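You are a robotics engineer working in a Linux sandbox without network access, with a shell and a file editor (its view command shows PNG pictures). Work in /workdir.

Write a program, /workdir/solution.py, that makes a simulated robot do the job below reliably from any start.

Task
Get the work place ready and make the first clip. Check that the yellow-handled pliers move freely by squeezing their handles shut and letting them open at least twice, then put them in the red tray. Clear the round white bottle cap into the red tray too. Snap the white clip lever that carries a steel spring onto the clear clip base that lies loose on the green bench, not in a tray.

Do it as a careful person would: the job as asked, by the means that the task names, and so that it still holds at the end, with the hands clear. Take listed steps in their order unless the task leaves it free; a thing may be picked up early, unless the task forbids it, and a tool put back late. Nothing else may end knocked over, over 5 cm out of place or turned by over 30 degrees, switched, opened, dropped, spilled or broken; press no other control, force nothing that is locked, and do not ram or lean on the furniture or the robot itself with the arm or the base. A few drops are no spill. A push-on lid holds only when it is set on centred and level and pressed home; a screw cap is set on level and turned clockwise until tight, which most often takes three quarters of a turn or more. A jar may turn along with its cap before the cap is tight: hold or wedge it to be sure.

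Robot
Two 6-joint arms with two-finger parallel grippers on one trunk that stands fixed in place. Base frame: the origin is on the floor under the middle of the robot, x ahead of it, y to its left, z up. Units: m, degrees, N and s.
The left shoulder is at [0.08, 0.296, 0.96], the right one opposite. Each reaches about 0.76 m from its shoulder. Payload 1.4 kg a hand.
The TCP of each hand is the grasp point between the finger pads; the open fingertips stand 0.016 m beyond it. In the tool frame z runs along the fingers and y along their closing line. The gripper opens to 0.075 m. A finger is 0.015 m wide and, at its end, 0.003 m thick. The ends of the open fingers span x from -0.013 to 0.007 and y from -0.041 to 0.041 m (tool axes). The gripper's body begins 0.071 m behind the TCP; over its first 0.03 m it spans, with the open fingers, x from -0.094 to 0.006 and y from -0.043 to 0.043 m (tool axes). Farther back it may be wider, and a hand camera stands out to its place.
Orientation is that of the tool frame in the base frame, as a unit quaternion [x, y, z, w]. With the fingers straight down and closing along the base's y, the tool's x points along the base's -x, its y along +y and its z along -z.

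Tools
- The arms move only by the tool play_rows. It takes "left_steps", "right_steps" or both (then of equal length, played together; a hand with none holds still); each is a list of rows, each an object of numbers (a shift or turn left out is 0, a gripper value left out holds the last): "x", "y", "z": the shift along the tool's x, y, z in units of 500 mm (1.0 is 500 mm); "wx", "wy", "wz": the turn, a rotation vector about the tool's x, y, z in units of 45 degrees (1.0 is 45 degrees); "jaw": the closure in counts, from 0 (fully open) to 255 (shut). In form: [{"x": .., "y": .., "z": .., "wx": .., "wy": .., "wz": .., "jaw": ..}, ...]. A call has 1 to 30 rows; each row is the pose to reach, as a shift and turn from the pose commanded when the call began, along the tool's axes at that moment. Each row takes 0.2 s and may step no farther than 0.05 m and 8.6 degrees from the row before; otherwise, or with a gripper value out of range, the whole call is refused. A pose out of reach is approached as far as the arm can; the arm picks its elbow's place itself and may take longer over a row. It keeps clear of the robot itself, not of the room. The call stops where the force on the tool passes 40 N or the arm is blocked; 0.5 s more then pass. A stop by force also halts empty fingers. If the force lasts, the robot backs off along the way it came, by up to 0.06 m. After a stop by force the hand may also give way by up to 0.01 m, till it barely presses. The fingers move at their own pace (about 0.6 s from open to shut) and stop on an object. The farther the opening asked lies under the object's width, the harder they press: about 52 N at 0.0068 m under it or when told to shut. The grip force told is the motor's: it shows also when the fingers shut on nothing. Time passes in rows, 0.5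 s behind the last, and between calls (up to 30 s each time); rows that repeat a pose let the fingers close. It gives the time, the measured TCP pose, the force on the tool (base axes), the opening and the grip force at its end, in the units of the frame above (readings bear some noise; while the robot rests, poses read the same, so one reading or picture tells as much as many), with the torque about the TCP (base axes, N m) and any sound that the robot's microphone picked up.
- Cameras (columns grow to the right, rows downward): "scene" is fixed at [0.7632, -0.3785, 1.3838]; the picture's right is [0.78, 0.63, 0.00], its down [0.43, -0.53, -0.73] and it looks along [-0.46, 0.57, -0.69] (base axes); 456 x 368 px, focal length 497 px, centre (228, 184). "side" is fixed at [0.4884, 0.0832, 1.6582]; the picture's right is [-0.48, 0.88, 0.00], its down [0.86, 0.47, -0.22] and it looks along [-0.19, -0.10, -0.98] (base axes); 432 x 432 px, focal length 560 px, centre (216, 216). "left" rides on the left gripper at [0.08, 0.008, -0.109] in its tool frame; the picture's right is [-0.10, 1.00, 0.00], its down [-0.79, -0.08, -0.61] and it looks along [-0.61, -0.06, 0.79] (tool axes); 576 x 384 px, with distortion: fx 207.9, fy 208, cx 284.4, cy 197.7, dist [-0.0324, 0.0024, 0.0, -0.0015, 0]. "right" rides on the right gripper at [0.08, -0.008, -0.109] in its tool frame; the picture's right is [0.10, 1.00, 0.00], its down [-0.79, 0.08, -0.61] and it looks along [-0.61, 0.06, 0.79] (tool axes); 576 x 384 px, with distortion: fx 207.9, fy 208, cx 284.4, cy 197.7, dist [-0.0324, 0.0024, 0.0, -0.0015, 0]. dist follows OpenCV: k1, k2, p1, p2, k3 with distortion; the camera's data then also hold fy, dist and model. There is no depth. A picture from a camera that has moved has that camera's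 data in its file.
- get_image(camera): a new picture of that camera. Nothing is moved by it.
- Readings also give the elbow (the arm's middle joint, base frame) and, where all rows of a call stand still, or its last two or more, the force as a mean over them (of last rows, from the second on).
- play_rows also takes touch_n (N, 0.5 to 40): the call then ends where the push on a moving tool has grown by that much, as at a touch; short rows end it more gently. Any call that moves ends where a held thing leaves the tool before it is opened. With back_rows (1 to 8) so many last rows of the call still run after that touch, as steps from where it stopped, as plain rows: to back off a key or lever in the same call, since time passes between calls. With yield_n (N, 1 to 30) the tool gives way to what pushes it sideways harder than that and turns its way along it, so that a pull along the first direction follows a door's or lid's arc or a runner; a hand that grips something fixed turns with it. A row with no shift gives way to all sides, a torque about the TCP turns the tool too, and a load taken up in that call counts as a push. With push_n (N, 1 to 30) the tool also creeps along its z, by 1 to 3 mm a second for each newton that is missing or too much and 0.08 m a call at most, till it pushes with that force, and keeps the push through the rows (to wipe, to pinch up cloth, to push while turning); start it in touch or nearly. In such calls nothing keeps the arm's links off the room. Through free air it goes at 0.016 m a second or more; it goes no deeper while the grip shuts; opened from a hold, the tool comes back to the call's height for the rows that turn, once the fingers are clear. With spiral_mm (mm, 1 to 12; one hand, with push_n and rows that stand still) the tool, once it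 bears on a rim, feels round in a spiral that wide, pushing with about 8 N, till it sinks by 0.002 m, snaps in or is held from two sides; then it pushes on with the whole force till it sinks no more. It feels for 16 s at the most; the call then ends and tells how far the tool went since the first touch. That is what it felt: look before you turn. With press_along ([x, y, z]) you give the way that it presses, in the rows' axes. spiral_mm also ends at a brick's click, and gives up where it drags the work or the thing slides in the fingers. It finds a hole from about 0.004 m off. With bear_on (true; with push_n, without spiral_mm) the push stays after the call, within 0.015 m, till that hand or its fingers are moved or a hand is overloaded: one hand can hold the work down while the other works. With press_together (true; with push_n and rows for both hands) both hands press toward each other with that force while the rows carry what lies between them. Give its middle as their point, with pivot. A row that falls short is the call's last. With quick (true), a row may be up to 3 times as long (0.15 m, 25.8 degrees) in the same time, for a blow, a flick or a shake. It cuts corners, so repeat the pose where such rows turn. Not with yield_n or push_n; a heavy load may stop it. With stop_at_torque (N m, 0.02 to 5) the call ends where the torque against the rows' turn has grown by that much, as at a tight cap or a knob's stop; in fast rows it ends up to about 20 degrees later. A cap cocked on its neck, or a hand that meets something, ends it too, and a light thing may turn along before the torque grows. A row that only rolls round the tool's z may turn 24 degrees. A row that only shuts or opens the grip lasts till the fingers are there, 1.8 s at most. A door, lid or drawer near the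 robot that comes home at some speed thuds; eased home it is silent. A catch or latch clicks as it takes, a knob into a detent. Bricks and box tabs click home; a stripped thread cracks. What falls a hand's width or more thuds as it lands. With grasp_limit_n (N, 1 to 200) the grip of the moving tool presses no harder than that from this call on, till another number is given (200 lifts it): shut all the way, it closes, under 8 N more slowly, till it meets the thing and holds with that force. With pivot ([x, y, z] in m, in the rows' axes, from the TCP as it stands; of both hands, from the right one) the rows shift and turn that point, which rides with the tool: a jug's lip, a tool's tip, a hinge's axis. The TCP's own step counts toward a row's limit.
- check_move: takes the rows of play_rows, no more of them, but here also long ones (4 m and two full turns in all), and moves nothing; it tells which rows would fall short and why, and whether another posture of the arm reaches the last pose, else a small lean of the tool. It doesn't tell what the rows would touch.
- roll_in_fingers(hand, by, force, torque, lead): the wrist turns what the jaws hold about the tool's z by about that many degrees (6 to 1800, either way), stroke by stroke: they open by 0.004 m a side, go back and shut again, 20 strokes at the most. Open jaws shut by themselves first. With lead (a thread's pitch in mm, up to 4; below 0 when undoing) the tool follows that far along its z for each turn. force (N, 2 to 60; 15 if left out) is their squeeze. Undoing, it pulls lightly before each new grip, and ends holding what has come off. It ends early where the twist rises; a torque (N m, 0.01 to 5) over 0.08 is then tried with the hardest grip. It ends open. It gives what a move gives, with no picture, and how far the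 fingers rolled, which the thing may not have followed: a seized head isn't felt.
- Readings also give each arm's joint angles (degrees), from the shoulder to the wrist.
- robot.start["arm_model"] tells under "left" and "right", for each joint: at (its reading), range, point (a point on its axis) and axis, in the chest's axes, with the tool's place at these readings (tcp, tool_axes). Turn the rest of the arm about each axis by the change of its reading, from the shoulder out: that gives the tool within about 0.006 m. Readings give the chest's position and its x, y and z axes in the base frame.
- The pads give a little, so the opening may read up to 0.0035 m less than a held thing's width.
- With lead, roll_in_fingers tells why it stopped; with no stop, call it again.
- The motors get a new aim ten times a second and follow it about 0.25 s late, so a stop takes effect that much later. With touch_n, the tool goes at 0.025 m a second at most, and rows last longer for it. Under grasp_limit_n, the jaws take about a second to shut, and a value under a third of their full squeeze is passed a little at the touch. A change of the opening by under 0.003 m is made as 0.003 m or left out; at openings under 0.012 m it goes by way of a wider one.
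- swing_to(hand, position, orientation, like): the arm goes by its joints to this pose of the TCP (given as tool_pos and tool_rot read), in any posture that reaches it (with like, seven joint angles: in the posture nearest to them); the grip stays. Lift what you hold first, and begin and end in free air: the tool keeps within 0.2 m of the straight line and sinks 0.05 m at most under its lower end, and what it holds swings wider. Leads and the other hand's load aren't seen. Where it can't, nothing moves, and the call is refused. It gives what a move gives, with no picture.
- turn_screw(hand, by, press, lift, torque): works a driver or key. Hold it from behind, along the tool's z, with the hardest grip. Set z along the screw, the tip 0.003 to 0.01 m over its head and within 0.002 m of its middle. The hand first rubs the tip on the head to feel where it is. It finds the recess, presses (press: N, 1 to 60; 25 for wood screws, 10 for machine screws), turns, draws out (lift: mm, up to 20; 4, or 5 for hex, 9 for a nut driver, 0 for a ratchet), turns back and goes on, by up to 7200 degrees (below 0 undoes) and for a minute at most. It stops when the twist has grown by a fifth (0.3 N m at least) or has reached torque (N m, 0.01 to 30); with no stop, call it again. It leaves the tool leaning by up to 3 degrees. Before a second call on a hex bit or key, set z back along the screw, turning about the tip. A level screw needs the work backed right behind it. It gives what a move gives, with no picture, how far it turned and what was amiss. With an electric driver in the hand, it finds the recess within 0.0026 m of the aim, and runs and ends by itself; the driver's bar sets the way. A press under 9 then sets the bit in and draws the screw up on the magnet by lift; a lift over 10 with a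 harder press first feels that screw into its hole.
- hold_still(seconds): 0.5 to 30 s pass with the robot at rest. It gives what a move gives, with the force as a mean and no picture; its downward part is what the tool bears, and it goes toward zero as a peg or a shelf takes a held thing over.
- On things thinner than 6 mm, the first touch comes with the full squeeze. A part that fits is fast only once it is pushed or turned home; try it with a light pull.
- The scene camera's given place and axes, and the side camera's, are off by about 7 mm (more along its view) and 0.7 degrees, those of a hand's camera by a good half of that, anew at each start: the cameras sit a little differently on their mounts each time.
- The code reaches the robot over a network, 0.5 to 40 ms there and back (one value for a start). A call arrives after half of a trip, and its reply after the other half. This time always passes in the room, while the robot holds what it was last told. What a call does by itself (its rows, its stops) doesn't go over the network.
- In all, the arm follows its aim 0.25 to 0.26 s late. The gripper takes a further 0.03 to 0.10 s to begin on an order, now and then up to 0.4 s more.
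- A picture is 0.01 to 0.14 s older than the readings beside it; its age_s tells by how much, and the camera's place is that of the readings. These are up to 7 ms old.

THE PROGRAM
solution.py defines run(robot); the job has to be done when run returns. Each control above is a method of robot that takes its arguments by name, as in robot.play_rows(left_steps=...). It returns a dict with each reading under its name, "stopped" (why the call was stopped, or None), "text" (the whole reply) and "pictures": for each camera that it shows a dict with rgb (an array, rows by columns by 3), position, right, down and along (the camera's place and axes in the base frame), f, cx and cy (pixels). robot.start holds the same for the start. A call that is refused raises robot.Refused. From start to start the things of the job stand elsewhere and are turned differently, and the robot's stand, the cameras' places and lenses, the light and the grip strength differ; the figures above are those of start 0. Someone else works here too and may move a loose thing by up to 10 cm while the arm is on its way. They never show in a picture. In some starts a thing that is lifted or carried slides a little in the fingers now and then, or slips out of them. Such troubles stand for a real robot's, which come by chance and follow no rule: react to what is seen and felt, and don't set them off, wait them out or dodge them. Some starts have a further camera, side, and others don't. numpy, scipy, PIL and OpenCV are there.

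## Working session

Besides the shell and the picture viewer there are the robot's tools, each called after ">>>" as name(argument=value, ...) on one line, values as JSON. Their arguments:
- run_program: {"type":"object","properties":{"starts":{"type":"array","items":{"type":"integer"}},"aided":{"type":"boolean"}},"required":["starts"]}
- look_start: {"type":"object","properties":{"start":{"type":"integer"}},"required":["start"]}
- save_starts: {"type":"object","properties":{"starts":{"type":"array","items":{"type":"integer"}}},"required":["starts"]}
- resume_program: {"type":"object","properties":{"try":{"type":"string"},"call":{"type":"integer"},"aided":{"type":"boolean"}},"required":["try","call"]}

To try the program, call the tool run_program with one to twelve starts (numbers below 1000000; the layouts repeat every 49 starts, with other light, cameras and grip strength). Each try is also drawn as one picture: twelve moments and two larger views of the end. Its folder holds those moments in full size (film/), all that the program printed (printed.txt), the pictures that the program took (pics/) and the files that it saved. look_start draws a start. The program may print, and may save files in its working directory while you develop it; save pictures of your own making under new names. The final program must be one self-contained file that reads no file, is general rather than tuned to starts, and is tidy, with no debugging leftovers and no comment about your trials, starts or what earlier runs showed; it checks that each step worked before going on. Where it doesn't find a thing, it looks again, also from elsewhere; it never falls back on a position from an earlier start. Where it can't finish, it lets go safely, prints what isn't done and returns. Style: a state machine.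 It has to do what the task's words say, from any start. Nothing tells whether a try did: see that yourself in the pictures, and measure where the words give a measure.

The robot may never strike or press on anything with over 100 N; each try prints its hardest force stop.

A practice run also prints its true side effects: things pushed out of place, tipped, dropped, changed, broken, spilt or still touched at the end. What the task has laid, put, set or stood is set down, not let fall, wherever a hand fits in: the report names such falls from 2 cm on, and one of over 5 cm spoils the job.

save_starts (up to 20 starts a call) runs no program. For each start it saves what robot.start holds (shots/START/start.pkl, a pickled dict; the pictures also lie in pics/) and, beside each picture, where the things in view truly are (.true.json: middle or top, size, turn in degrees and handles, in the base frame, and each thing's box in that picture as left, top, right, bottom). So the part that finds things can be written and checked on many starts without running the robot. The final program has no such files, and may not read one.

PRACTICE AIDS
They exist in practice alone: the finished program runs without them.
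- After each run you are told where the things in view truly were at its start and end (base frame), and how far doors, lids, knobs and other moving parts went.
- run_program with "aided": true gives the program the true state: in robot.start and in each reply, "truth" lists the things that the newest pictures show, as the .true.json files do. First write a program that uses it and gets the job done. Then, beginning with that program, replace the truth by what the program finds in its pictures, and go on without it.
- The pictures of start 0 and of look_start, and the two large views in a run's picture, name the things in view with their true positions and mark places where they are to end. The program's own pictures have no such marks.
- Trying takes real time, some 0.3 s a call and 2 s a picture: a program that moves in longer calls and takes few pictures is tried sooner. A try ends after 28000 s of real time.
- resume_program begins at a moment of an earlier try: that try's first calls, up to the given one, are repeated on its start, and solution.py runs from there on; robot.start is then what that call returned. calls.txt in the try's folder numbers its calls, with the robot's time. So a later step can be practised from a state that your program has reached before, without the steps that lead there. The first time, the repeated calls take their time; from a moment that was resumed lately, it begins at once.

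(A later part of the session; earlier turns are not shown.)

```bash
cd /workdir && cat src/c_things.py src/d_map.py
```

```text
# ---------------------------------------------------------------- the things of the job

def lever_shape():
    """x points to the thumb pad; the origin is the middle of the plate."""
    plate = mirrored([(11.4, 4.0), (5.4, 9.4), (0.05, 8.8), (0.05, 5.6), (-2.6, 5.6), (-2.6, 7.9), (-9.95, 7.6),
                      (-11.4, 5.6)])
    return Shape(prism(2, 1, plate, -0.4, 0.4) + face(3, box(-8.2, -2.4, -4.7, 4.7), 0.4)
                 + face(4, box(8.25, 8.85, -2, 2), 0.4))


def base_shape():
    """x points to the round end with the hole."""
    plate = mirrored(np.vstack([arc(8.7, 0, 7.06, 0, 128, 8), [(-1.05, 7.1), (-14.3, 7.1), (-15.75, 5.0)]]))
    patches = face(1, plate, 0) + face(1, plate, 1.6) + walls(2, plate, 0, plate, 1.6)
    for hole in (arc(10.25, 0, 1.9, count=12), box(-10.7, -5.25, 3.45, 4.2), box(-10.7, -5.25, -4.2, -3.45)):
        patches += face(0, hole, 0.8)
    patches += prism(3, 3, box(-14.55, -11.55, -4.8, 4.8), 1.6, 2.3) + prism(3, 3, box(-4.8, -3.2, -7.1, 7.1), 1.6, 3.4)
    for side in (1, -1):
        patches += prism(4, 4, box(-4.8, -3.2, 5.9 * side, 7.1 * side), 1.6, 6.1)
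    return Shape(patches)


def pliers_shape():
    """x points from the pivot to the handles."""
    spine = np.array([(15.1, 8.3), (22, 16.1), (31, 22.7), (41, 26.9), (51, 28.7), (61, 28.3), (73.7, 24.9)])
    radius = np.array([[4.1, 5.0, 4.5, 4.4, 4.3, 4.1, 2.6]]).T
    along = np.gradient(spine, axis=0)
    across = along[:, ::-1] * [-1, 1] / np.linalg.norm(along, axis=1, keepdims=True)
    steel = mirrored([(16, 4.1), (13, 11.2), (3, 6.7), (-10, 9.4), (-42.9, 8.6), (-42.9, 7.3), (-6.1, 1)])
    patches = prism(2, 2, steel, 3, 7)
    for side in ([1, 1], [1, -1]):
        for angle in np.radians([-60, -30, 0, 30, 60]):
            width = across * radius * np.cos(angle)
            patches += face(1, np.vstack([spine + width, (spine - width)[::-1]]) * side, 5 + 4.7 * np.sin(angle))
    return Shape(patches)


def tray_shape():
    rim = rounded_box(111.8, 87.4, 10.9)
    return Shape(walls(2, rounded_box(100.5, 74, 9), 0, rim, 28) + face(3, rim, 28)
                 + face(1, rounded_box(101, 76.6, 5.5), 28))


def finger_shape(side):
    """In the tool's axes with the jaws shut; a section is z, far x, inner y and outer y."""
    sections = [(17, 2, 1.7, 2.9), (14.5, -5.9, 0.9, 3.7), (-1.5, -19, 0.9, 6.5), (-13.5, -29.7, 0.9, 8.8),
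                (-31.5, -41, 0.9, 18.8)]
    pad = [[(far, inner, z), (6, inner, z)] for z, far, inner, _ in sections]
    edge = [[(6, inner, z), (6, outer, z)] for z, _, inner, outer in sections]
    return Shape([(material, np.array(a + b[::-1]) * [MM, side * MM, MM])
                  for material, lines in ((1, pad), (2, edge)) for a, b in zip(lines, lines[1:])])


def whiteness(rgb):
    return rgb.min(-1) - 0.5 * np.abs(rgb[..., 1] - rgb[..., 0])


def yellowness(rgb):
    return rgb[..., :2].min(-1) - rgb[..., 2]


def redness(rgb):
    return rgb[..., 0] - rgb[..., 1:].max(-1)


def is_bench(rgb):
    red, green, blue = np.moveaxis(rgb, -1, 0)
    return (green - red > 0.05 * green + 3) & (blue - green < 0.3 * (green - red) + 0.03 * green)


def is_red(rgb):
    return redness(rgb) > 0.25 * rgb[..., 0] + 5


class Kind:
    """How a thing looks: `rest` is its pose lying on the bench, `mark` the point by which it is located,
    `period` the turn after which it looks the same, and `tint` the colour measure that makes it stand out."""

    def __init__(self, name, shape, mark, period, tint, rest=None):
        self.name, self.shape, self.period, self.tint = name, shape, period, tint
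        self.mark, self.rest = np.array(mark) * MM, rest or Pose()
        self.outline = self.rest(shape.points)
        self.radius = np.linalg.norm((self.outline - self.mark)[:, :2], axis=1).max()
        self.cell = max(1.2 * MM, self.radius / 30)

    def parts(self, pose):
        return [(self.shape, pose @ self.rest)]

    def stencil(self, yaw):
        """The thing from above, and the zone in which that is compared."""
        half = int(self.radius / self.cell) + 5
        canvas = np.zeros((8 * half + 4,) * 2, np.uint8)
        plan = ((self.outline - self.mark) @ turn(z=yaw).T)[:, :2] / self.cell * 4 + 4 * half + 1.5
        for material, corners in zip(self.shape.materials, np.split(np.round(plan).astype(np.int32), self.shape.cuts)):
            if material == 1 or self.tint is not yellowness:
                cv2.fillPoly(canvas, [corners], 255 * (material > 0))
        stencil = cv2.resize(canvas, (2 * half + 1,) * 2, interpolation=cv2.INTER_AREA).astype(np.float32) / 255
        zone = cv2.dilate((stencil > 0.3).astype(np.float32), cv2.getStructuringElement(cv2.MORPH_ELLIPSE, (9, 9)))
        return cv2.GaussianBlur(stencil, (0, 0), 0.7), zone / zone.sum()


LEVER = Kind("lever", lever_shape(), (0, 0, 3.5), 360, whiteness, Pose((0, 0, 3.5 * MM), turn(y=13)))
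BASE = Kind("base", base_shape(), (0, 0, 1.6), 360, whiteness)
CAP = Kind("cap", Shape(prism(2, 1, arc(0, 0, 14.15), 0, 11)), (0, 0, 8), 0, whiteness)
PLIERS = Kind("pliers", pliers_shape(), (30, 0, 5), 360, yellowness)
TRAY = Kind("tray", tray_shape(), (0, 0, 24), 180, redness)
KINDS = (TRAY, PLIERS, CAP, BASE, LEVER)
GOOD_LIKENESS = 0.8
FINGERS = {side: finger_shape(side) for side in (1, -1)}


def fingers_at(tool, gap):
    return [(shape, tool @ Pose((0, side * gap / 2, 0))) for side, shape in FINGERS.items()]


def likely_poses(view, kind, centre, radius, yaws, ground):
    """Poses near a place at which the picture, laid flat on the bench, resembles the thing from above."""
    steps = np.arange(-radius - kind.radius, radius + kind.radius, kind.cell)
    x, y = np.meshgrid(centre[0] + steps, centre[1] + steps)
    grid = np.dstack([x, y, np.full(x.shape, BENCH_Z + kind.mark[2])])
    known = view.sample(view.hidden, grid, outside=1) == 0
    if not known.any():
        return []
    rgb = view.sample(view.rgb, grid)
    plan = kind.tint(rgb)
    plan[~known] = np.median(plan[known])
    scores = []
    for yaw in yaws:
        stencil, zone = kind.stencil(yaw)
        stencil -= (stencil * zone).sum()
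        spread = cv2.filter2D(plan * plan, -1, zone) - cv2.filter2D(plan, -1, zone) ** 2
        scores.append(cv2.filter2D(plan, -1, stencil * zone) / np.sqrt((stencil ** 2 * zone).sum() * (spread + 100)))
    ring = cv2.circle(np.zeros_like(zone), (len(zone) // 2,) * 2, len(zone) // 2 - 1, 1, 2)
    on_ground = cv2.filter2D(np.float32(ground(rgb) | ~known), -1, ring / ring.sum()) > 0.5
    best = np.max(scores, 0) * on_ground * (np.hypot(x - centre[0], y - centre[1]) < radius)
    rows, cols = np.nonzero((best > max(0.45, best.max() - 0.15)) & (best >= cv2.dilate(best, np.ones((9, 9)))))
    poses = []
    for row, col in sorted(zip(rows, cols), key=lambda at: -best[at])[:3]:
        rot = turn(z=yaws[np.argmax([score[row, col] for score in scores])])
        poses.append(Pose(grid[row, col] - rot @ kind.mark, rot))
    return poses


class Sighting:
    """A thing's shape fitted to a picture, starting from a pose near the right one."""

    def __init__(self, view, kind, guess):
        self.view, self.kind = view, kind
        mark = guess(kind.mark)
        ray = mark - view.pose.pos
        pixel = np.linalg.norm(ray) / view.focal[0]
        self.size = kind.radius / pixel
        match = Match(view, kind.parts(guess), margin=9)

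        def pose_at(x):
            match.blur = 0.3 + 0.25 * np.exp(x[4])
            rot = turn(z=x[2] * bool(kind.period)) @ guess.rot
            return Pose(mark + pixel * np.array([x[0], x[1], 0]) + ray * x[3] - rot @ kind.mark, rot)

        self.pose = pose_at(match.refine(lambda x: kind.parts(pose_at(x)),
                                         steps=[0.3, 0.3, 20 / self.size, 0.3 / self.size, 0.3],
                                         spread=[10, 10, 20, 0.002 if kind in (TRAY, PLIERS) else 0.02, 1]))
        self.likeness = match.likeness(kind.parts(self.pose), kind.tint)
        self.quality = match.quality
        self.shown = view.shows(self.pose(kind.outline))
        self.measure = self.measure_of(view.pose, self.pose)

    def measure_of(self, camera, pose):
        """Column and row of the thing, the direction of its axis in the picture and the log of its range."""
        mark = pose(self.kind.mark)
        middle, ahead = self.view.pixels([mark, mark + 0.01 * pose.rot[:, 0]], camera)
        return np.r_[middle, heading(ahead - middle), np.log(np.linalg.norm(mark - camera.pos))]


def best_sighting(view, kind, centre, radius, yaws=None, ground=is_bench):
    """The best fit of a thing near a place, unless it is poor or another white thing fits there better."""
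    def best_fit(what, at, within, turns):
        turns = np.arange(0, what.period or 1, 15) if turns is None else turns
        fits = [Sighting(view, what, pose) for pose in likely_poses(view, what, at, within, turns, ground)]
        return sorted((fit for fit in fits if fit.shown > 0.7), key=lambda fit: -fit.likeness)

    for fit in best_fit(kind, centre, radius, yaws):
        if fit.likeness < GOOD_LIKENESS:
            break
        rivals = [other for other in KINDS if other is not kind and other.tint is kind.tint and yaws is None]
        if all(rival.likeness < fit.likeness for other in rivals
               for rival in best_fit(other, fit.pose(kind.mark), 0.008, None)):
            return fit
    return None

# ---------------------------------------------------------------- what is known of arms, cameras and things

WORK_CENTRE, WORK_RADIUS = (0.48, 0.0), 0.34
PLAY = np.array([0.12, 0.12, 0.12, 0.15, 0.15, 0.15])


def gravity_load(joints):
    """Rough torque of the arm's weight on each joint, about 1 where it is greatest."""
    _, shoulder, elbow, pitch, side, _ = np.radians(joints)
    hand = 0.26 * np.sin(shoulder + elbow + pitch)
    forearm = hand + 0.6 * np.sin(shoulder + elbow - 0.24)
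    return np.array([0, forearm + 0.74 * np.sin(shoulder), forearm, hand, -0.2 * np.sin(side), 0])


class Estimate:
    """A Kalman filter over the errors of the arms and cameras and the places of the things on the bench."""

    def __init__(self):
        self.slots, self.x, self.cov = {}, np.zeros(0), np.zeros((0, 0))
        for hand in HANDS:
            self.reset((hand, "zero"), [2, 2, 2, 3, 3, 4])
            self.reset((hand, "sag"), [0.1, 1, 1, 1, 1, 0.1])
            self.reset((hand, "play"), PLAY)
            self.reset((hand, "root"), [6 * MM] * 3)
            self.reset((hand, "camera"), [4 * MM] * 3 + [0.4] * 3)
        for camera in ("scene", "side"):
            self.reset((camera, "camera"), [9 * MM] * 3 + [0.8] * 3)

    def __getitem__(self, key):
        return self.x[self.slots[key]]

    def reset(self, key, spread, value=0.0):
        if key not in self.slots:
            self.slots[key] = np.arange(len(spread)) + len(self.x)
            self.x, self.cov = np.pad(self.x, (0, len(spread))), np.pad(self.cov, (0, len(spread)))
        at = self.slots[key]
        self.x[at], self.cov[at], self.cov[:, at] = value, 0, 0
        self.cov[at, at] = np.square(spread)

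    def fade(self, hand, kept):
        """An arm that has moved keeps only a part of the play that was seen in it."""
        at = self.slots[hand, "play"]
        self.x[at] *= kept
        self.cov[at] *= kept
        self.cov[:, at] *= kept
        self.cov[at, at] += (1 - kept ** 2) * PLAY ** 2

    def slopes(self, owners, function):
        value = function()
        slopes = np.zeros((len(value), len(self.x)))
        for index in np.concatenate([at for key, at in self.slots.items() if key[0] in owners]):
            self.x[index] += 1e-5
            slopes[:, index] = (function() - value) / 1e-5
            self.x[index] -= 1e-5
        return value, slopes

    def update(self, owners, residual, noise, gate=5.0):
        """Take in a measurement; returns False, and changes nothing, if it is too far from what is expected."""
        before = self.x.copy()
        for _ in range(3):
            value, slopes = self.slopes(owners, residual)
            surprise = value - slopes @ (self.x - before)
            spread = slopes @ self.cov @ slopes.T + np.diag(np.square(noise))
            gain = np.linalg.solve(spread, slopes @ self.cov).T
            self.x = before - gain @ surprise
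        if surprise @ np.linalg.solve(spread, surprise) > gate ** 2:
            self.x = before
            return False
        self.cov -= gain @ spread @ gain.T
        return True

    def bend(self, hand, joints):
        return self[hand, "zero"] + self[hand, "play"] + self[hand, "sag"] * gravity_load(joints)

    def tool(self, hand, joints):
        """Where the tool truly is at these joint readings."""
        return forward(hand, joints + self.bend(hand, joints)).moved(self[hand, "root"])

    def joints_for(self, hand, tool):
        """The joint readings at which the tool is truly at this pose."""
        joints = inverse(hand, tool.moved(-self[hand, "root"]))
        return joints - self.bend(hand, joints - self.bend(hand, joints))

    def lens(self, view):
        """A camera on its mount; the mount of a fixed camera is the room."""
        error = self[view.name, "camera"]
        return Pose(view.mount.pos + error[:3], turn(*error[3:]) @ view.mount.rot)

    def camera(self, view):
        return self.tool(view.name, view.joints) @ self.lens(view) if view.name in HANDS else self.lens(view)

    def knows(self, kind):
        return (kind, "place") in self.slots

    def place(self, kind):
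        x, y, yaw = self[kind, "place"]
        return on_bench((x, y), yaw)

    def forget(self, kind):
        self.slots.pop((kind, "place"), None)

    def expect(self, kind, pose, spread=0.05):
        self.reset((kind, "place"), [spread, spread, 1000 * spread], [*pose.pos[:2], pose.yaw])

    def doubt(self, view, kind):
        """How far (m) from its expected place a thing may show in this view."""
        mark = lambda: self.camera(view).inv()(self.place(kind)(kind.mark))
        _, slopes = self.slopes((view.name, kind), mark)
        return np.sqrt(np.trace(slopes @ self.cov @ slopes.T))

    def take_sighting(self, sighting):
        view, kind = sighting.view, sighting.kind

        def residual():
            rest = sighting.measure_of(self.camera(view), self.place(kind)) - sighting.measure
            return np.r_[rest[:2], wrap(rest[2] * 360 / kind.period) * kind.period / 360 if kind.period else 0, rest[3]]

        off = np.linalg.norm(residual()[:2])
        pixel = 0.3 + 0.01 * sighting.size + 0.02 * off + 3 * (1 - sighting.shown)
        ranged = kind in (LEVER, BASE) and sighting.shown > 0.95
        noise = [pixel, pixel, 0.5 + 60 * pixel / sighting.size, 0.005 + 0.3 / sighting.size if ranged else 10]
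        return self.update((view.name, kind), residual, noise)

    def take_fingertips(self, view):
        """Learn where a hand's camera sits from where its open fingers show."""
        tips = np.array([[6, 1000 * view.gap / 2 + 2, 14], [6, -1000 * view.gap / 2 - 2, 14]]) * MM
        own = view.from_pose(self.lens(view))
        window = own.pixels(np.vstack([tips * [1, 1.4, 1], tips * [1, 1.3, -0.6]]))
        match = Match(own, fingers_at(Pose(), view.gap), margin=22, window=window)
        drawn = match.cover(fingers_at(Pose(), view.gap)).sum(1).reshape(match.rgb.shape[:2])[16:-16, 16:-16]
        corner = cv2.minMaxLoc(cv2.matchTemplate(-np.log(match.rgb.max(2) + 20), drawn, cv2.TM_CCOEFF_NORMED))[3]
        shift = (np.array(corner) - 16) / own.focal * np.linalg.norm(own.pose.pos - tips.mean(0))

        def tool_at(x):
            return Pose(own.pose.rot @ (x + [*shift, 0]))

        match = Match(own, fingers_at(tool_at(np.zeros(3)), view.gap), margin=7, window=window + np.array(corner) - 16)
        tool = tool_at(match.refine(lambda x: fingers_at(tool_at(x), view.gap), [2e-4, 2e-4, 5e-4], [0.01] * 3))
        seen = own.pixels(tool(tips))
        return match.quality > 0.9 and self.update(
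            (view.name,), lambda: (own.pixels(tips, self.lens(view)) - seen).ravel(), [0.4, 0.8] * 2, gate=4.0)


class Eyes:
    """Takes pictures and keeps the estimate in step with them."""

    def __init__(self, robot, estimate, arms):
        self.robot, self.estimate, self.arms = robot, estimate, arms
        self.fixed = [name for name in ("scene", "side") if name in robot.start["pictures"]]
        self.mounts = {hand: read_pose(robot.start, hand).inv() @ View(hand, robot.start["pictures"][hand]).told
                       for hand in HANDS}
        self.last_joints = {hand: np.zeros(6) for hand in HANDS}
        self.views = []

    def view(self, name, picture=None):
        view = View(name, picture or self.robot.get_image(camera=name)["pictures"][name])
        view.mount = self.mounts.get(name, view.told)
        if name in HANDS:
            view.gap, view.joints = self.arms[name].gap, self.arms[name].joints
            moved = np.abs(view.joints - self.last_joints[name]).max()
            self.estimate.fade(name, np.exp(-np.sqrt(moved / 15)))
            self.last_joints[name] = view.joints
            if view.gap > 0.07:
                self.estimate.take_fingertips(view)
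            view.pose = self.estimate.lens(view)
            for shape, pose in fingers_at(Pose(), view.gap):
                for corners in np.split(pose(shape.points), shape.cuts):
                    view.hide(corners)
            view.hidden[int(view.pixels([0.006, 0, -0.03])[1]):] = 1
            view.hidden = cv2.dilate(view.hidden, np.ones((5, 5), np.uint8))
        view.pose = self.estimate.camera(view)
        return view

    def track(self, view, kind):
        """See a thing where it is expected, and learn from that."""
        place = self.estimate.place(kind)
        if view.shows(place(kind.outline)) < 0.7:
            return None
        radius = 0.006 + 2.5 * self.estimate.doubt(view, kind)
        yaws = place.yaw + np.array([-10, 0, 10]) if kind.period else [0]
        return self.learn(best_sighting(view, kind, place(kind.mark), radius, yaws))

    def search(self, view, kind):
        """Look for a thing on the whole work place, wherever it was before."""
        sighting = best_sighting(view, kind, WORK_CENTRE, WORK_RADIUS)
        if sighting:
            mark = sighting.pose(kind.mark)
            self.estimate.expect(kind, sighting.pose.moved(view.onto_height(mark, BENCH_Z + kind.mark[2]) - mark))
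        return self.learn(sighting)

    def learn(self, sighting):
        if sighting is None or not self.estimate.take_sighting(sighting):
            return None
        sighting.view.pose = self.estimate.camera(sighting.view)
        return sighting

    def scan(self, view, kinds=KINDS):
        """Track the known ones among these things, then search for the others; returns those that were seen."""
        known = [kind for kind in kinds if self.estimate.knows(kind)]
        seen = [kind for kind in known if self.track(view, kind)]
        return seen + [kind for kind in kinds if kind not in known and self.search(view, kind)]
```

```bash
cd /workdir && cat src/e_arm.py dev/rec.py dev/s4.py dev/mk.sh dev/load.py dev/show.py
```

```text
# ---------------------------------------------------------------- moving an arm

PARKED = {"left": np.array([0, 10, 90, 80, 0, 0.0]), "right": np.array([-10, 10, 90, 80, 0, 0.0])}
JOINT_RANGE = np.array([[-120, -80, 16, -87.5, -88, -118], [120, 118, 170, 87.5, 88, 118]])
FRICTION_LAG = np.array([0.25, 0.75, 0.45, 0.28, 0.35, 0.3])
FINGERTIP = np.array([0.0, 0.0, TIP_Z])


def hand_at(tip, facing, lean=0.0, bank=0.0):
    """Tool pose with its fingertips at `tip` and its camera toward `facing`, leant that way and banked aside."""
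    rot = turn(z=facing) @ turn(y=lean) @ turn(x=180 + bank)
    return Pose(np.asarray(tip) - rot @ FINGERTIP, rot)


def between(start, end, share):
    return Pose(start.pos + share * (end.pos - start.pos), turn(*share * turn_of(end.rot @ start.rot.T)) @ start.rot)


def apart(one, other):
    """Distance (m) and turn (degrees) between two poses."""
    return np.linalg.norm(one.pos - other.pos), np.linalg.norm(turn_of(one.rot @ other.rot.T))


class Arm:
    """Moves one arm to true poses, allowing for its joints' errors and friction."""

    def __init__(self, hand, robot, estimate):
        self.hand, self.robot, self.estimate = hand, robot, estimate
        self.read(robot.start)
        self.command = self.joints

    def read(self, reply):
        self.reply = reply
        self.joints = inverse(self.hand, read_pose(reply, self.hand))
        self.gap = reply[self.hand + "_finger_gap"]
        self.force = np.array(reply[self.hand + "_ft_force"])

    @property
    def tool(self):
        return self.estimate.tool(self.hand, self.joints)

    def play(self, path, gap=None, **options):
        """Run through joint commands, one to a row; returns False if the arm was stopped on the way."""
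        for first in range(0, len(path), 30):
            origin, rows = forward(self.hand, self.command).inv(), []
            for joints in path[first:first + 30]:
                step = origin @ forward(self.hand, joints)
                rows.append(dict(zip(("x", "y", "z", "wx", "wy", "wz"), map(float, [*step.pos / 0.5, *turn_of(step.rot) / 45]))))
                if gap is not None:
                    rows[-1]["jaw"] = int(round(255 * np.clip(1 - gap / FULL_GAP, 0, 1)))
            self.read(self.robot.play_rows(**{self.hand + "_steps": rows}, **options))
            cut_short = bool(self.reply["stopped"]) or "out of reach" in self.reply["text"]
            self.command = self.joints if cut_short or "push_n" in options else path[first:first + 30][-1]
            if cut_short:
                return False
        return True

    def follow(self, waypoints, pace=0.04, **options):
        """Pass through joint readings, each joint commanded ahead by its friction."""
        path, reached, command = [], self.joints, self.command
        for joints in waypoints:
            goal = np.clip(joints + FRICTION_LAG * np.tanh((joints - reached) / 0.1), *JOINT_RANGE)
            probes = [forward(self.hand, command + (goal - command) * share) for share in np.linspace(0, 1, 9)]
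            count = int(8 * np.max(np.array([apart(a, b) for a, b in zip(probes, probes[1:])]) / [pace, 7.5])) + 1
            path += [command + (goal - command) * (row + 1) / count for row in range(count)]
            reached, command = joints, goal
        return self.play(path, **options)

    def line(self, start, end, spacing=0.02):
        count = int(np.max(np.array(apart(start, end)) / [spacing, 7])) + 1
        return [self.estimate.joints_for(self.hand, between(start, end, (row + 1) / count)) for row in range(count)]

    def glide(self, tool, spacing=0.02, **options):
        return self.follow(self.line(self.tool, tool, spacing), **options)

    def settle(self, tool, within, tries=12):
        """Nudge the joints till the fingertips are within (sideways, upward) of a pose."""
        goal = self.estimate.joints_for(self.hand, tool)
        for _ in range(tries):
            miss = tool(FINGERTIP) - self.tool(FINGERTIP)
            if np.hypot(*miss[:2]) < within[0] and abs(miss[2]) < within[1] and apart(tool, self.tool)[1] < 1:
                return True
            error, lead = goal - self.joints, self.command - self.joints
            way = np.sign(error) * (np.abs(error) > 0.03)
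            push = way * np.maximum(way * lead, 0.7 * FRICTION_LAG) + way * np.maximum(np.abs(error), 0.06)
            if not self.play([self.joints + np.where(way, push, 0.5 * lead)]):
                return False
        return False

    def lower_onto(self, height, beyond=0.012):
        """Sink till something holds the hand up; the fingertips are expected to stop near this height."""
        start = self.tool
        aim = height - 0.004
        while aim > height - beyond - 0.001:
            goal = start.moved((aim - start(FINGERTIP)[2]) * UP)
            self.follow(self.line(self.tool, goal, 0.002), pace=0.004)
            if self.tool(FINGERTIP)[2] - aim > 0.0035 and self.force[2] > 3.5:
                return True
            aim -= 0.002
        return False

    def grip(self, gap, rows=1, **options):
        self.play([self.command] * rows, gap=gap, **options)
        return self.gap

import pickle, time
np.set_printoptions(precision=2,suppress=True,linewidth=200)
class Rec:
    """records all calls"""
    def __init__(s,robot):
        s.r=robot; s.start=robot.start; s.Refused=robot.Refused; s.log=[('start',{},robot.start)]; s.truth={}; s.note(robot.start)
    def note(s,r):
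        for t in r.get('truth',[]): s.truth[t['name']]=t
    def __getattr__(s,n):
        def f(**k):
            r=getattr(s.r,n)(**k); s.log.append((n,k,r)); s.note(r)
            snd=[l for l in r.get('text','').split('\n') if 'sound' in l.lower() or 'microph' in l.lower() or 'out of reach' in l]
            if r.get('stopped') or snd: print('   [call %d]'%(len(s.log)-1),r.get('stopped'),snd)
            return r
        return f
    def save(s): pickle.dump(s.log,open('log.pkl','wb'))
    def tp(s,n):
        t=s.truth[{'tray':'red reject tray','pliers':'long-nose pliers','cap':'white bottle cap','base':'clear clip base','lever':'sprung white clip lever'}[n]]
        return np.array(t['centre'])*1000,t['yaw'],t['tilt']
def chatty(E):
    old=E.take_sighting
    def ts(s):
        r=s.measure_of(E.camera(s.view),E.place(s.kind))-s.measure; ok=old(s)
        print('      %s:%s[%.1f %.1f %.1f %.1f%%|%.2f]%s'%(s.view.name,s.kind.name,r[0],r[1],wrap(r[2]) if s.kind.period else 0,r[3]*100,s.likeness,'' if ok else ' REJ')); return ok
    E.take_sighting=ts
SEAT=Pose((-.0028,0,.004))
def held_fit(view,E,guess,behind=None,spread=(3,.5,2,3,15,3)):
    own=view.from_pose(E.lens(view)); F=fingers_at(Pose(),view.gap)
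    under=[] if behind is None else BASE.parts(behind)
    m=Match(own,F+[(LEVER.shape,guess)],margin=8,window=own.pixels(np.vstack([guess(LEVER.shape.points)]+[p(s.points) for s,p in under])))
    def poses(x):
        m.blur=.3+.25*np.exp(x[6])
        lv=Pose(guess.pos+x[:3]*MM,turn(*x[3:6])@guess.rot)
        return lv,(None if behind is None else behind@Pose([x[7]*MM,x[8]*MM,0],turn(z=x[9])))
    def at(x):
        lv,b=poses(x); return ([] if b is None else BASE.parts(b))+F+[(LEVER.shape,lv)]
    n=7 if behind is None else 10
    x=m.refine(at,[.2,.2,.3,2,1.5,1,.3,.2,.2,1][:n],(list(spread)+[1,2,2,2])[:n],rounds=14)
    return poses(x),m.quality,x
def pp(P): return 'pos %s rot %s'%(P.pos*1000,turn_of(P.rot))
def run(robot):
    rb=Rec(robot); E=Estimate(); chatty(E)
    L,R=Arm('left',rb,E),Arm('right',rb,E); eyes=Eyes(rb,E,{'left':L,'right':R})
    def look(kinds=KINDS): v=eyes.view('left'); eyes.scan(v,kinds); return v
    def rep(g,tag=''): print(tag,'miss',(L.tool(FINGERTIP)-g(FINGERTIP))*1000,'tip',(L.tool(FINGERTIP)-[0,0,.75])*1000,'F',L.force,'gap %.1f'%(L.gap*1000),'call',len(rb.log)-1)
    def tr(): 
        (a,ya,ta),(b,yb,tb)=rb.tp('lever'),rb.tp('base'); print('   TRUE rel',(a-b)@turn(z=yb)+[0,0,3],ya-yb,ta,'base',b,yb,tb)
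    FL=Pose((0,0,0),turn(x=180))
    try:
        for c in eyes.fixed[::-1]+['left']: eyes.scan(eyes.view(c,picture=rb.start['pictures'][c]))
        R.follow([PARKED['right']])
        for q in ([-32,33,80,57,0,-25],[-20,33,85,60,0,70]):
            L.follow([np.array(q,float)]); look()
        def grasp(h): P=E.place(LEVER); return hand_at(P([.003,0,h]),P.yaw,13)
        L.glide(grasp(.05),gap=.032); look()
        g=grasp(.010); L.glide(g); rep(g); look([LEVER])
        g=grasp(.007); print(L.settle(g,(.0007,.002))); rep(g)
        print(L.lower_onto(.75)); rep(g,'touch')
        z=L.tool(FINGERTIP)[2]
        print(E.update(('left',),lambda:np.array([E.tool('left',L.joints)(FINGERTIP)[2]-.7515]),[.0005]))
        look([LEVER])
        guess=L.tool.inv()@E.place(LEVER)@LEVER.rest; print('guess',pp(FL@guess))
        L.grip(0,rows=5,grasp_limit_n=4); L.grip(0,rows=2,grasp_limit_n=25); rep(g,'shut'); E.forget(LEVER)
        g=L.tool.moved([0,0,.018]); L.glide(g,spacing=.003); rep(g,'lift'); v=look([BASE]); tr()
        guess=Pose([guess.pos[0],0,guess.pos[2]],turn(x=180))
        for t in (0,10):
            (held,_),q,x=held_fit(v,E,Pose(guess.pos,turn(y=t)@guess.rot)); print('held',pp(FL@held),q,x[6],'world tilt',np.degrees(np.arcsin(-(L.tool@held).rot[2,0])))
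        def over(dx,dy,h): return (E.place(BASE)@Pose([dx,dy,h])@SEAT)@held.inv()
        g=over(-.028,0,.012); L.glide(g); rep(g); v=look([BASE]); tr()
        (held,_),q,x=held_fit(v,E,held); print('held',pp(FL@held),q,x[6],'world tilt',np.degrees(np.arcsin(-(L.tool@held).rot[2,0])))
        for h in (.009,.006,.004,.002,.0,-.002,-.004):
            g=over(0,0,h); L.glide(g,spacing=.004)
            if h>.005: print(L.settle(g,(.0004,.001)))
            rep(g,'h %g'%h); v=eyes.view('left'); B=L.tool.inv()@E.place(BASE)
            (lv,b),q,x=held_fit(v,E,held,B,(1,.3,.3,1,5,1)); print('   rel',pp(b.inv()@lv),'q %.3f'%q,x); tr()
    finally:
        rb.save()
cd /workdir; cat src/[a-z]_*.py dev/rec.py "$@" > solution.py
import pickle,sys,time,json,glob
for f in sorted(glob.glob('/workdir/src/[a-z]_*.py')): exec(compile(open(f).read(),f,'exec'))
np.set_printoptions(precision=2,suppress=True,linewidth=200)
TN={'tray':'red reject tray','pliers':'long-nose pliers','cap':'white bottle cap','base':'clear clip base','lever':'sprung white clip lever'}
def true_poses(things):
    T={t['name']:t for t in things}; P={}
    for k,n in TN.items():
        if n in T: P[k]=on_bench(T[n]['centre'],T[n]['yaw'])
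    if 'reject tray' in T and 'tray' not in P: P['tray']=on_bench(T['reject tray']['top'],T['reject tray']['yaw'])
    if 'pliers handle' in T and 'pliers' in P: P['pliers']=on_bench(T['pliers handle']['pivot'],T['long-nose pliers']['yaw']-3)
    return P
def shot_things(i,cams=('scene','side','left','right')):
    return sum([json.load(open(f'/workdir/shots/{i}/pics/000_{c}.true.json'))['things'] for c in cams],[])
def shot(i): return pickle.load(open(f'/workdir/shots/{i}/start.pkl','rb'))
import sys,pickle,cv2,numpy as np
# usage: show.py run idx... ; env CROP=x0,x1,y0,y1 K=zoom
import os
L=pickle.load(open(f'/workdir/runs/{sys.argv[1]}/log.pkl','rb'))
P=[(i,k['camera'],r['pictures'][k['camera']]['rgb']) for i,(n,k,r) in enumerate(L) if n=='get_image']
print([(j,i,c) for j,(i,c,_) in enumerate(P)])
x0,x1,y0,y1=[int(a) for a in os.environ.get('CROP','0,576,0,384').split(',')]; K=float(os.environ.get('K',1)); N=int(os.environ.get('N',3))
ims=[]
for a in sys.argv[2:]:
    i,c,im=P[int(a)]; im=cv2.copyMakeBorder(im,0,500,0,600,0)[y0:y1,x0:x1]
    im=cv2.resize(im,None,fx=K,fy=K,interpolation=cv2.INTER_CUBIC); cv2.putText(im,f'{a}:{i}',(3,16),0,.6,(255,255,0),2); ims.append(im)
N=min(N,len(ims))
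while len(ims)%N: ims.append(ims[0]*0)
cv2.imwrite('/workdir/dev/a.png',np.vstack([np.hstack(ims[i:i+N]) for i in range(0,len(ims),N)])[...,::-1])
```

```bash
cd /workdir && cat runs/015_start3/printed.txt | tail -60 && CROP=200,380,170,320 K=3 N=3 python dev/show.py 015_start3 4 5 6 7 8 9 10 11 12
```

```text
      side:lever[0.0 0.0 -0.0 -0.7%|0.96]
      scene:tray[3.3 -11.3 -0.4 0.8%|0.95]
      scene:pliers[0.2 -0.0 1.6 -0.1%|0.91]
      scene:cap[0.9 0.8 0.0 -1.6%|0.99]
      scene:base[0.5 -0.6 0.4 2.0%|0.85]
      scene:lever[0.2 -0.1 0.9 -0.4%|0.98]
      left:pliers[9.1 -2.0 7.8 -0.5%|0.94]
      left:lever[-1.8 -0.2 1.5 0.6%|0.98]
      left:pliers[3.7 1.6 0.0 -1.9%|0.91]
      left:base[2.1 2.0 -2.8 -1.5%|0.95]
      left:lever[0.1 1.8 -0.2 -1.3%|0.92]
      left:tray[-2.2 -4.2 0.1 -0.5%|0.87]
      left:pliers[-3.0 1.5 0.2 -1.6%|0.93]
      left:cap[1.6 -1.3 0.0 0.4%|0.98]
      left:base[-0.9 -0.1 -1.0 -2.2%|0.95]
      left:lever[-0.5 0.2 -0.3 0.5%|0.97]
      left:pliers[-0.7 3.4 0.3 -1.9%|0.94]
      left:base[1.0 1.6 -0.6 -1.0%|0.93]
      left:lever[-0.2 -0.2 -0.3 -0.2%|0.98]
 miss [-1.9  -0.04 -0.42] tip [407.4  158.3    9.58] F [0.7 0.1 2.3] gap 32.2 call 8
      left:lever[-1.2 1.2 -1.1 -0.2%|0.87]
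True
 miss [ 0.57 -0.37  1.77] tip [409.22 158.44   8.77] F [ 6.5 -2.8 -1.7] gap 32.2 call 12
True
touch miss [ 0.03 -0.53 -8.15] tip [408.68 158.28  -1.15] F [-2.7  1.   5.5] gap 32.2 call 14
True
guess pos [ -5.71  -0.11 -14.8 ] rot [-0.04 -0.29 -0.03]
shut miss [-2.3   1.63 -5.88] tip [406.35 160.43   1.12] F [-1.5  1.3  6.6] gap 17.2 call 17
lift miss [-0.25  0.18 -0.42] tip [406.1  160.61  18.71] F [-1.8  1.  -1.4] gap 17.2 call 18
      left:base[0.8 -0.7 -0.9 0.2%|0.93]
   TRUE rel [ 43.4  -94.56  20.  ] -292.0 9 base [419.  57. 753.] 157.0 0
held pos [ -9.68   0.65 -18.22] rot [ 1.36 -0.83  0.65] 0.878145071488798 0.11085073406875785 world tilt 12.546619690982295
held pos [ -7.6    0.24 -15.25] rot [ 1.09 -2.65  0.89] 0.8772348398973033 0.014497171778845902 world tilt 10.726234179990296
 miss [ 0.17  0.36 -0.44] tip [435.28  51.    14.46] F [-3.   2.5  0.5] gap 17.2 call 20
      left:base[1.8 1.3 0.1 0.1%|0.94]
   TRUE rel [-30.6   -2.13  16.  ] 0.0 2 base [419.  57. 753.] 157.0 0
held pos [ -8.38   0.19 -16.19] rot [-0.89  3.24  4.03] 0.8949243535426116 0.6508363168560088 world tilt 5.988499624627531
False
h 0.009 miss [-2.66  1.57 -0.58] tip [405.3   64.2   13.08] F [-1.8  2.2 -1.1] gap 17.2 call 34
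   rel pos [-0.11 -0.04 12.12] rot [-0.69 -6.95  0.03] q 0.906 [-0.38  0.    0.17 -0.09  6.38 -0.19  0.06  0.08 -0.2   0.03]
   TRUE rel [ 0.92  0.39 12.  ] -3.0 9 base [419.  57. 753.] 157.0 0
False
h 0.006 miss [0.45 0.17 0.86] tip [408.4   62.8   11.51] F [-5.2  2.9  0.3] gap 17.2 call 48
   rel pos [-5.66  0.49 10.78] rot [-0.45 -7.32  0.41] q 0.901 [-0.49  0.1   0.03 -0.09  7.26 -0.04  0.15  2.03 -0.89 -0.5 ]
   TRUE rel [-3.81  1.86 11.  ] -7.0 8 base [418.  58. 753.] 161.0 0
h 0.004 miss [ 0.99 -1.11 -0.68] tip [408.94  61.52   7.98] F [ 1.1 -0.8  2.1] gap 17.2 call 50
   rel pos [-6.43  0.48  7.55] rot [-0.61 -6.3  -0.87] q 0.898 [-0.33  0.19 -0.18 -0.03  6.78  0.49  0.04  1.97  0.09  0.16]
   TRUE rel [-4.76  1.53  8.  ] -7.0 8 base [418.  58. 753.] 161.0 2
h 0.002 miss [0.97 0.6  1.65] tip [408.93  63.23   8.31] F [-8.6  5.3  0.9] gap 17.2 call 52
   rel pos [-6.32  0.35  7.62] rot [-0.07 -6.49 -1.5 ] q 0.904 [-0.41  0.23  0.01  0.23  6.52  1.17  0.21  2.44 -1.42  0.22]
   TRUE rel [-4.76  1.53  7.  ] -7.0 8 base [418.  58. 754.] 161.0 2
h 0 miss [ 1.07 -1.07  2.85] tip [409.03  61.56   7.5 ] F [-1.1  1.   2.8] gap 17.2 call 54
   rel pos [-6.75  0.54  6.8 ] rot [-0.62 -6.34 -0.67] q 0.896 [-0.45  0.09  0.06 -0.08  6.59  0.12 -0.03  2.12  0.07  0.2 ]
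   TRUE rel [-4.76  1.53  8.  ] -7.0 8 base [418.  58. 753.] 161.0 2
h -0.002 miss [ 1.89 -0.25  4.62] tip [409.85  62.38   7.27] F [ 5.5 -3.3  5. ] gap 17.2 call 56
   rel pos [-7.14  0.63  5.94] rot [-0.67 -6.41 -0.74] q 0.898 [-0.99  0.1   0.66 -0.25  6.69  0.24  0.13  1.55 -1.07  0.36]
   TRUE rel [-4.76  1.53  8.  ] -7.0 8 base [417.  58. 753.] 161.0 2
h -0.004 miss [ 0.55 -1.48  6.34] tip [408.5   61.15   7.  ] F [-1.5  1.1  5. ] gap 17.2 call 58
   rel pos [-6.66  0.52  6.35] rot [-0.77 -5.38 -0.96] q 0.898 [-0.43  0.11 -0.   -0.35  5.66  0.74  0.33  2.36  0.59 -0.01]
   TRUE rel [-4.76  1.53  8.  ] -7.0 8 base [417.  58. 753.] 161.0 2
[(0, 3, 'left'), (1, 5, 'left'), (2, 7, 'left'), (3, 9, 'left'), (4, 15, 'left'), (5, 19, 'left'), (6, 21, 'left'), (7, 35, 'left'), (8, 49, 'left'), (9, 51, 'left'), (10, 53, 'left'), (11, 55, 'left'), (12, 57, 'left'), (13, 59, 'left')]
```

View /workdir/dev/a.png

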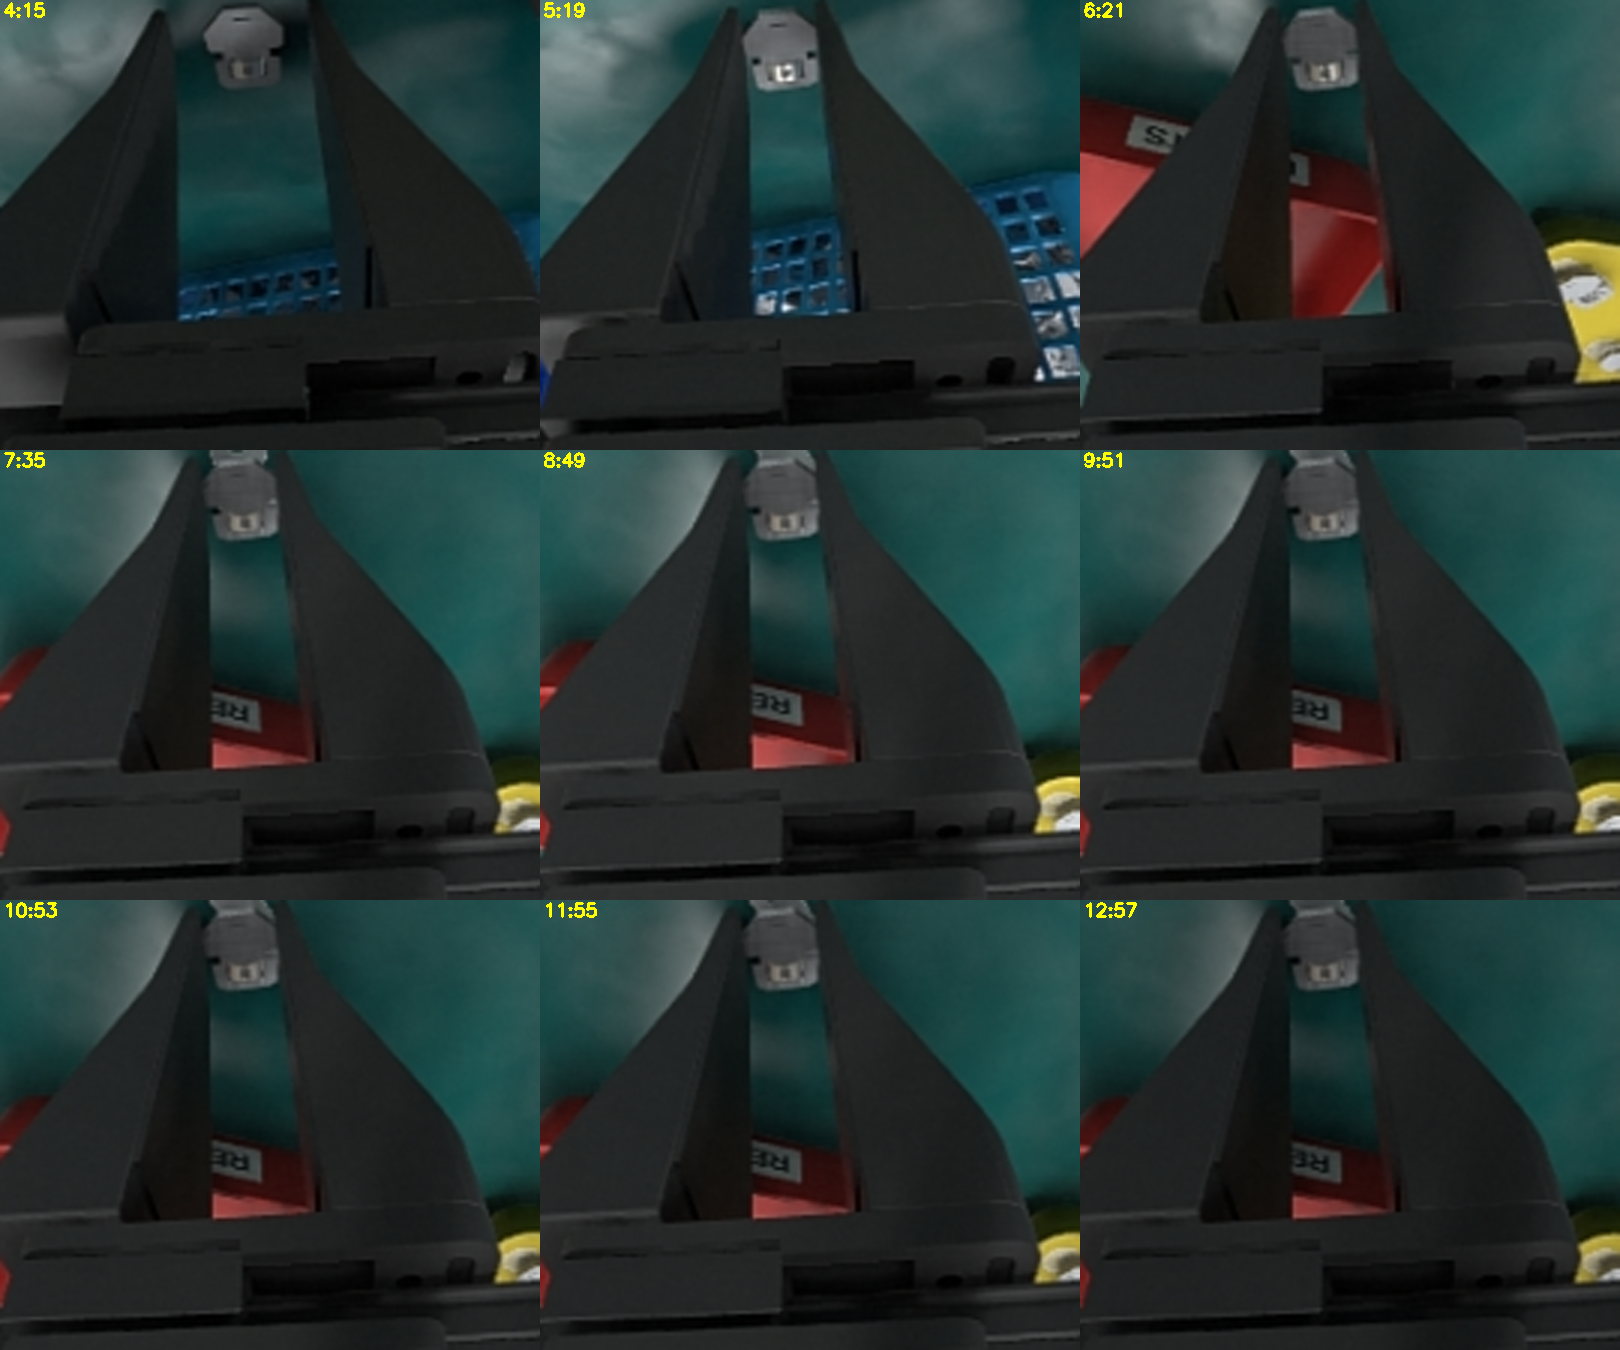

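```bash
cd /workdir && CROP=255,310,140,210 K=7 N=4 python dev/show.py 015_start3 4 5 6 7 8 9 11 13 && ls runs/015_start3 runs/015_start3/film && cat dev/seat.py dev/close.py
```

```text
[(0, 3, 'left'), (1, 5, 'left'), (2, 7, 'left'), (3, 9, 'left'), (4, 15, 'left'), (5, 19, 'left'), (6, 21, 'left'), (7, 35, 'left'), (8, 49, 'left'), (9, 51, 'left'), (10, 53, 'left'), (11, 55, 'left'), (12, 57, 'left'), (13, 59, 'left')]
runs/015_start3:
calls.txt
film
film.png
log.pkl
pics
printed.txt
solution.py

runs/015_start3/film:
00_0s.png
01_7s.png
02_13s.png
03_19s.png
04_26s.png
05_32s.png
06_38s.png
07_44s.png
08_49s.png
09_54s.png
10_61s.png
11_63s.png
import json,glob,numpy as np
S=set()
for f in glob.glob('shots/*/pics/*.true.json'):
    T=json.load(open(f))['things']
    for c in T:
        if c['name']=='finished spring clip':
            for l in T:
                if l['name']=='clip thumb lever' and np.linalg.norm(np.subtract(l['centre'],c['centre']))<.008:
                    S.add((tuple(c['centre']),c['yaw'],tuple(l['centre']),tuple(l['pivot']),tuple(l['axis'])))
o=[]
for c,y,l,p,a in S:
    y=np.radians(y); M=np.array([[np.cos(y),np.sin(y),0],[-np.sin(y),np.cos(y),0],[0,0,1]])
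    o.append(np.r_[M@np.subtract(l,c),M@np.subtract(p,c)]*1000)
    
o=np.array(o); print(len(o),o.mean(0),o.std(0), M@a)
S=set()
for f in glob.glob('shots/*/pics/*.true.json'):
    T={t['name']:t for t in json.load(open(f))['things']}
    if 'pliers handle' in T and 'long-nose pliers' in T:
        c=T['long-nose pliers']; l=T['pliers handle']; S.add((tuple(c['centre']),c['yaw'],tuple(l['centre']),tuple(l['pivot']),tuple(l['handles'][0])))
o=[]
for c,y,l,p,a in S:
    y=np.radians(y); M=np.array([[np.cos(y),np.sin(y),0],[-np.sin(y),np.cos(y),0],[0,0,1]])
    o.append(np.r_[M@np.subtract(l,p),M@np.subtract(c,p),M@np.subtract(a,p)]*1000)
o=np.array(o); print(len(o),o.mean(0).round(1),o.std(0).round(1))
names={}
for f in glob.glob('shots/*/pics/*.true.json'):
    for t in json.load(open(f))['things']: names.setdefault(t['name'],t)
for n,t in names.items(): print(n,t.get('size'),t.get('foot_top_z'))
exec(open('/workdir/dev/lib0.py').read())
def camR(c): return np.array([c['right'],c['down'],c['along']]).T
def proj(c,P,R,t):
    q=(P-t)@R; x=q[:,0]/q[:,2]; y=q[:,1]/q[:,2]
    k1,k2,p1,p2,k3=c['dist']; r2=x*x+y*y; g=1+k1*r2+k2*r2*r2
    x,y=x*g+2*p1*x*y+p2*(r2+2*x*x),y*g+p1*(r2+2*y*y)+2*p2*x*y
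    return np.c_[x*c['f']+c['cx'],y*c['fy']+c['cy']]
def corr(c,r):
    h='left'; q=ik(h,np.array(r[h+'_tool_pos']),Rot.from_quat(r[h+'_tool_rot']).as_matrix()); p0,R0=fk(h,q)
    Rm=R0.T@camR(c); tm=R0.T@(c['position']-p0)
    p,R=fk(h,q+[-1.33,-0.67,0.74,1.47,2.73,-5.87])
    return R@rv([0,.21,-.05])@Rm,p+R@(tm+[.0003,.0042,0])
V=[]
for d in ['006_start3','007_start3']:
    for n,k,r in pickle.load(open(f'runs/{d}/log.pkl','rb')):
        if 'left_tool_pos' in r: last=r
        if n=='get_image': V.append((r['pictures']['left'],*corr(r['pictures']['left'],last)))
if __name__=='__main__':
  for name,X,yaw,vs in (('b',np.array([.419,.057,.752]),157,V[:13]),('l',np.array([.416,.161,.755]),-135,V[13:])):
    ims=[]
    for c,R,t in vs[-12:]:
        g=np.linspace(-.022,.022,440); gx,gy=np.meshgrid(g,-g)
        P=X+np.c_[gx.ravel(),gy.ravel(),0*gx.ravel()]@rv([0,0,yaw]).T
        U=proj(c,P,R,t).reshape(440,440,2).astype(np.float32)
        im=cv2.remap(c['rgb'],U[...,0],U[...,1],cv2.INTER_CUBIC)
        v=(t-X)@rv([0,0,yaw]); cv2.putText(im,str(np.round(v*1000)),(5,20),0,.6,(255,255,0),1)
        ims.append(im)
    while len(ims)%4: ims.append(ims[0]*0)
    cv2.imwrite(f'dev/{name}.png',np.vstack([np.hstack(ims[i:i+4]) for i in range(0,len(ims),4)])[...,::-1])
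```

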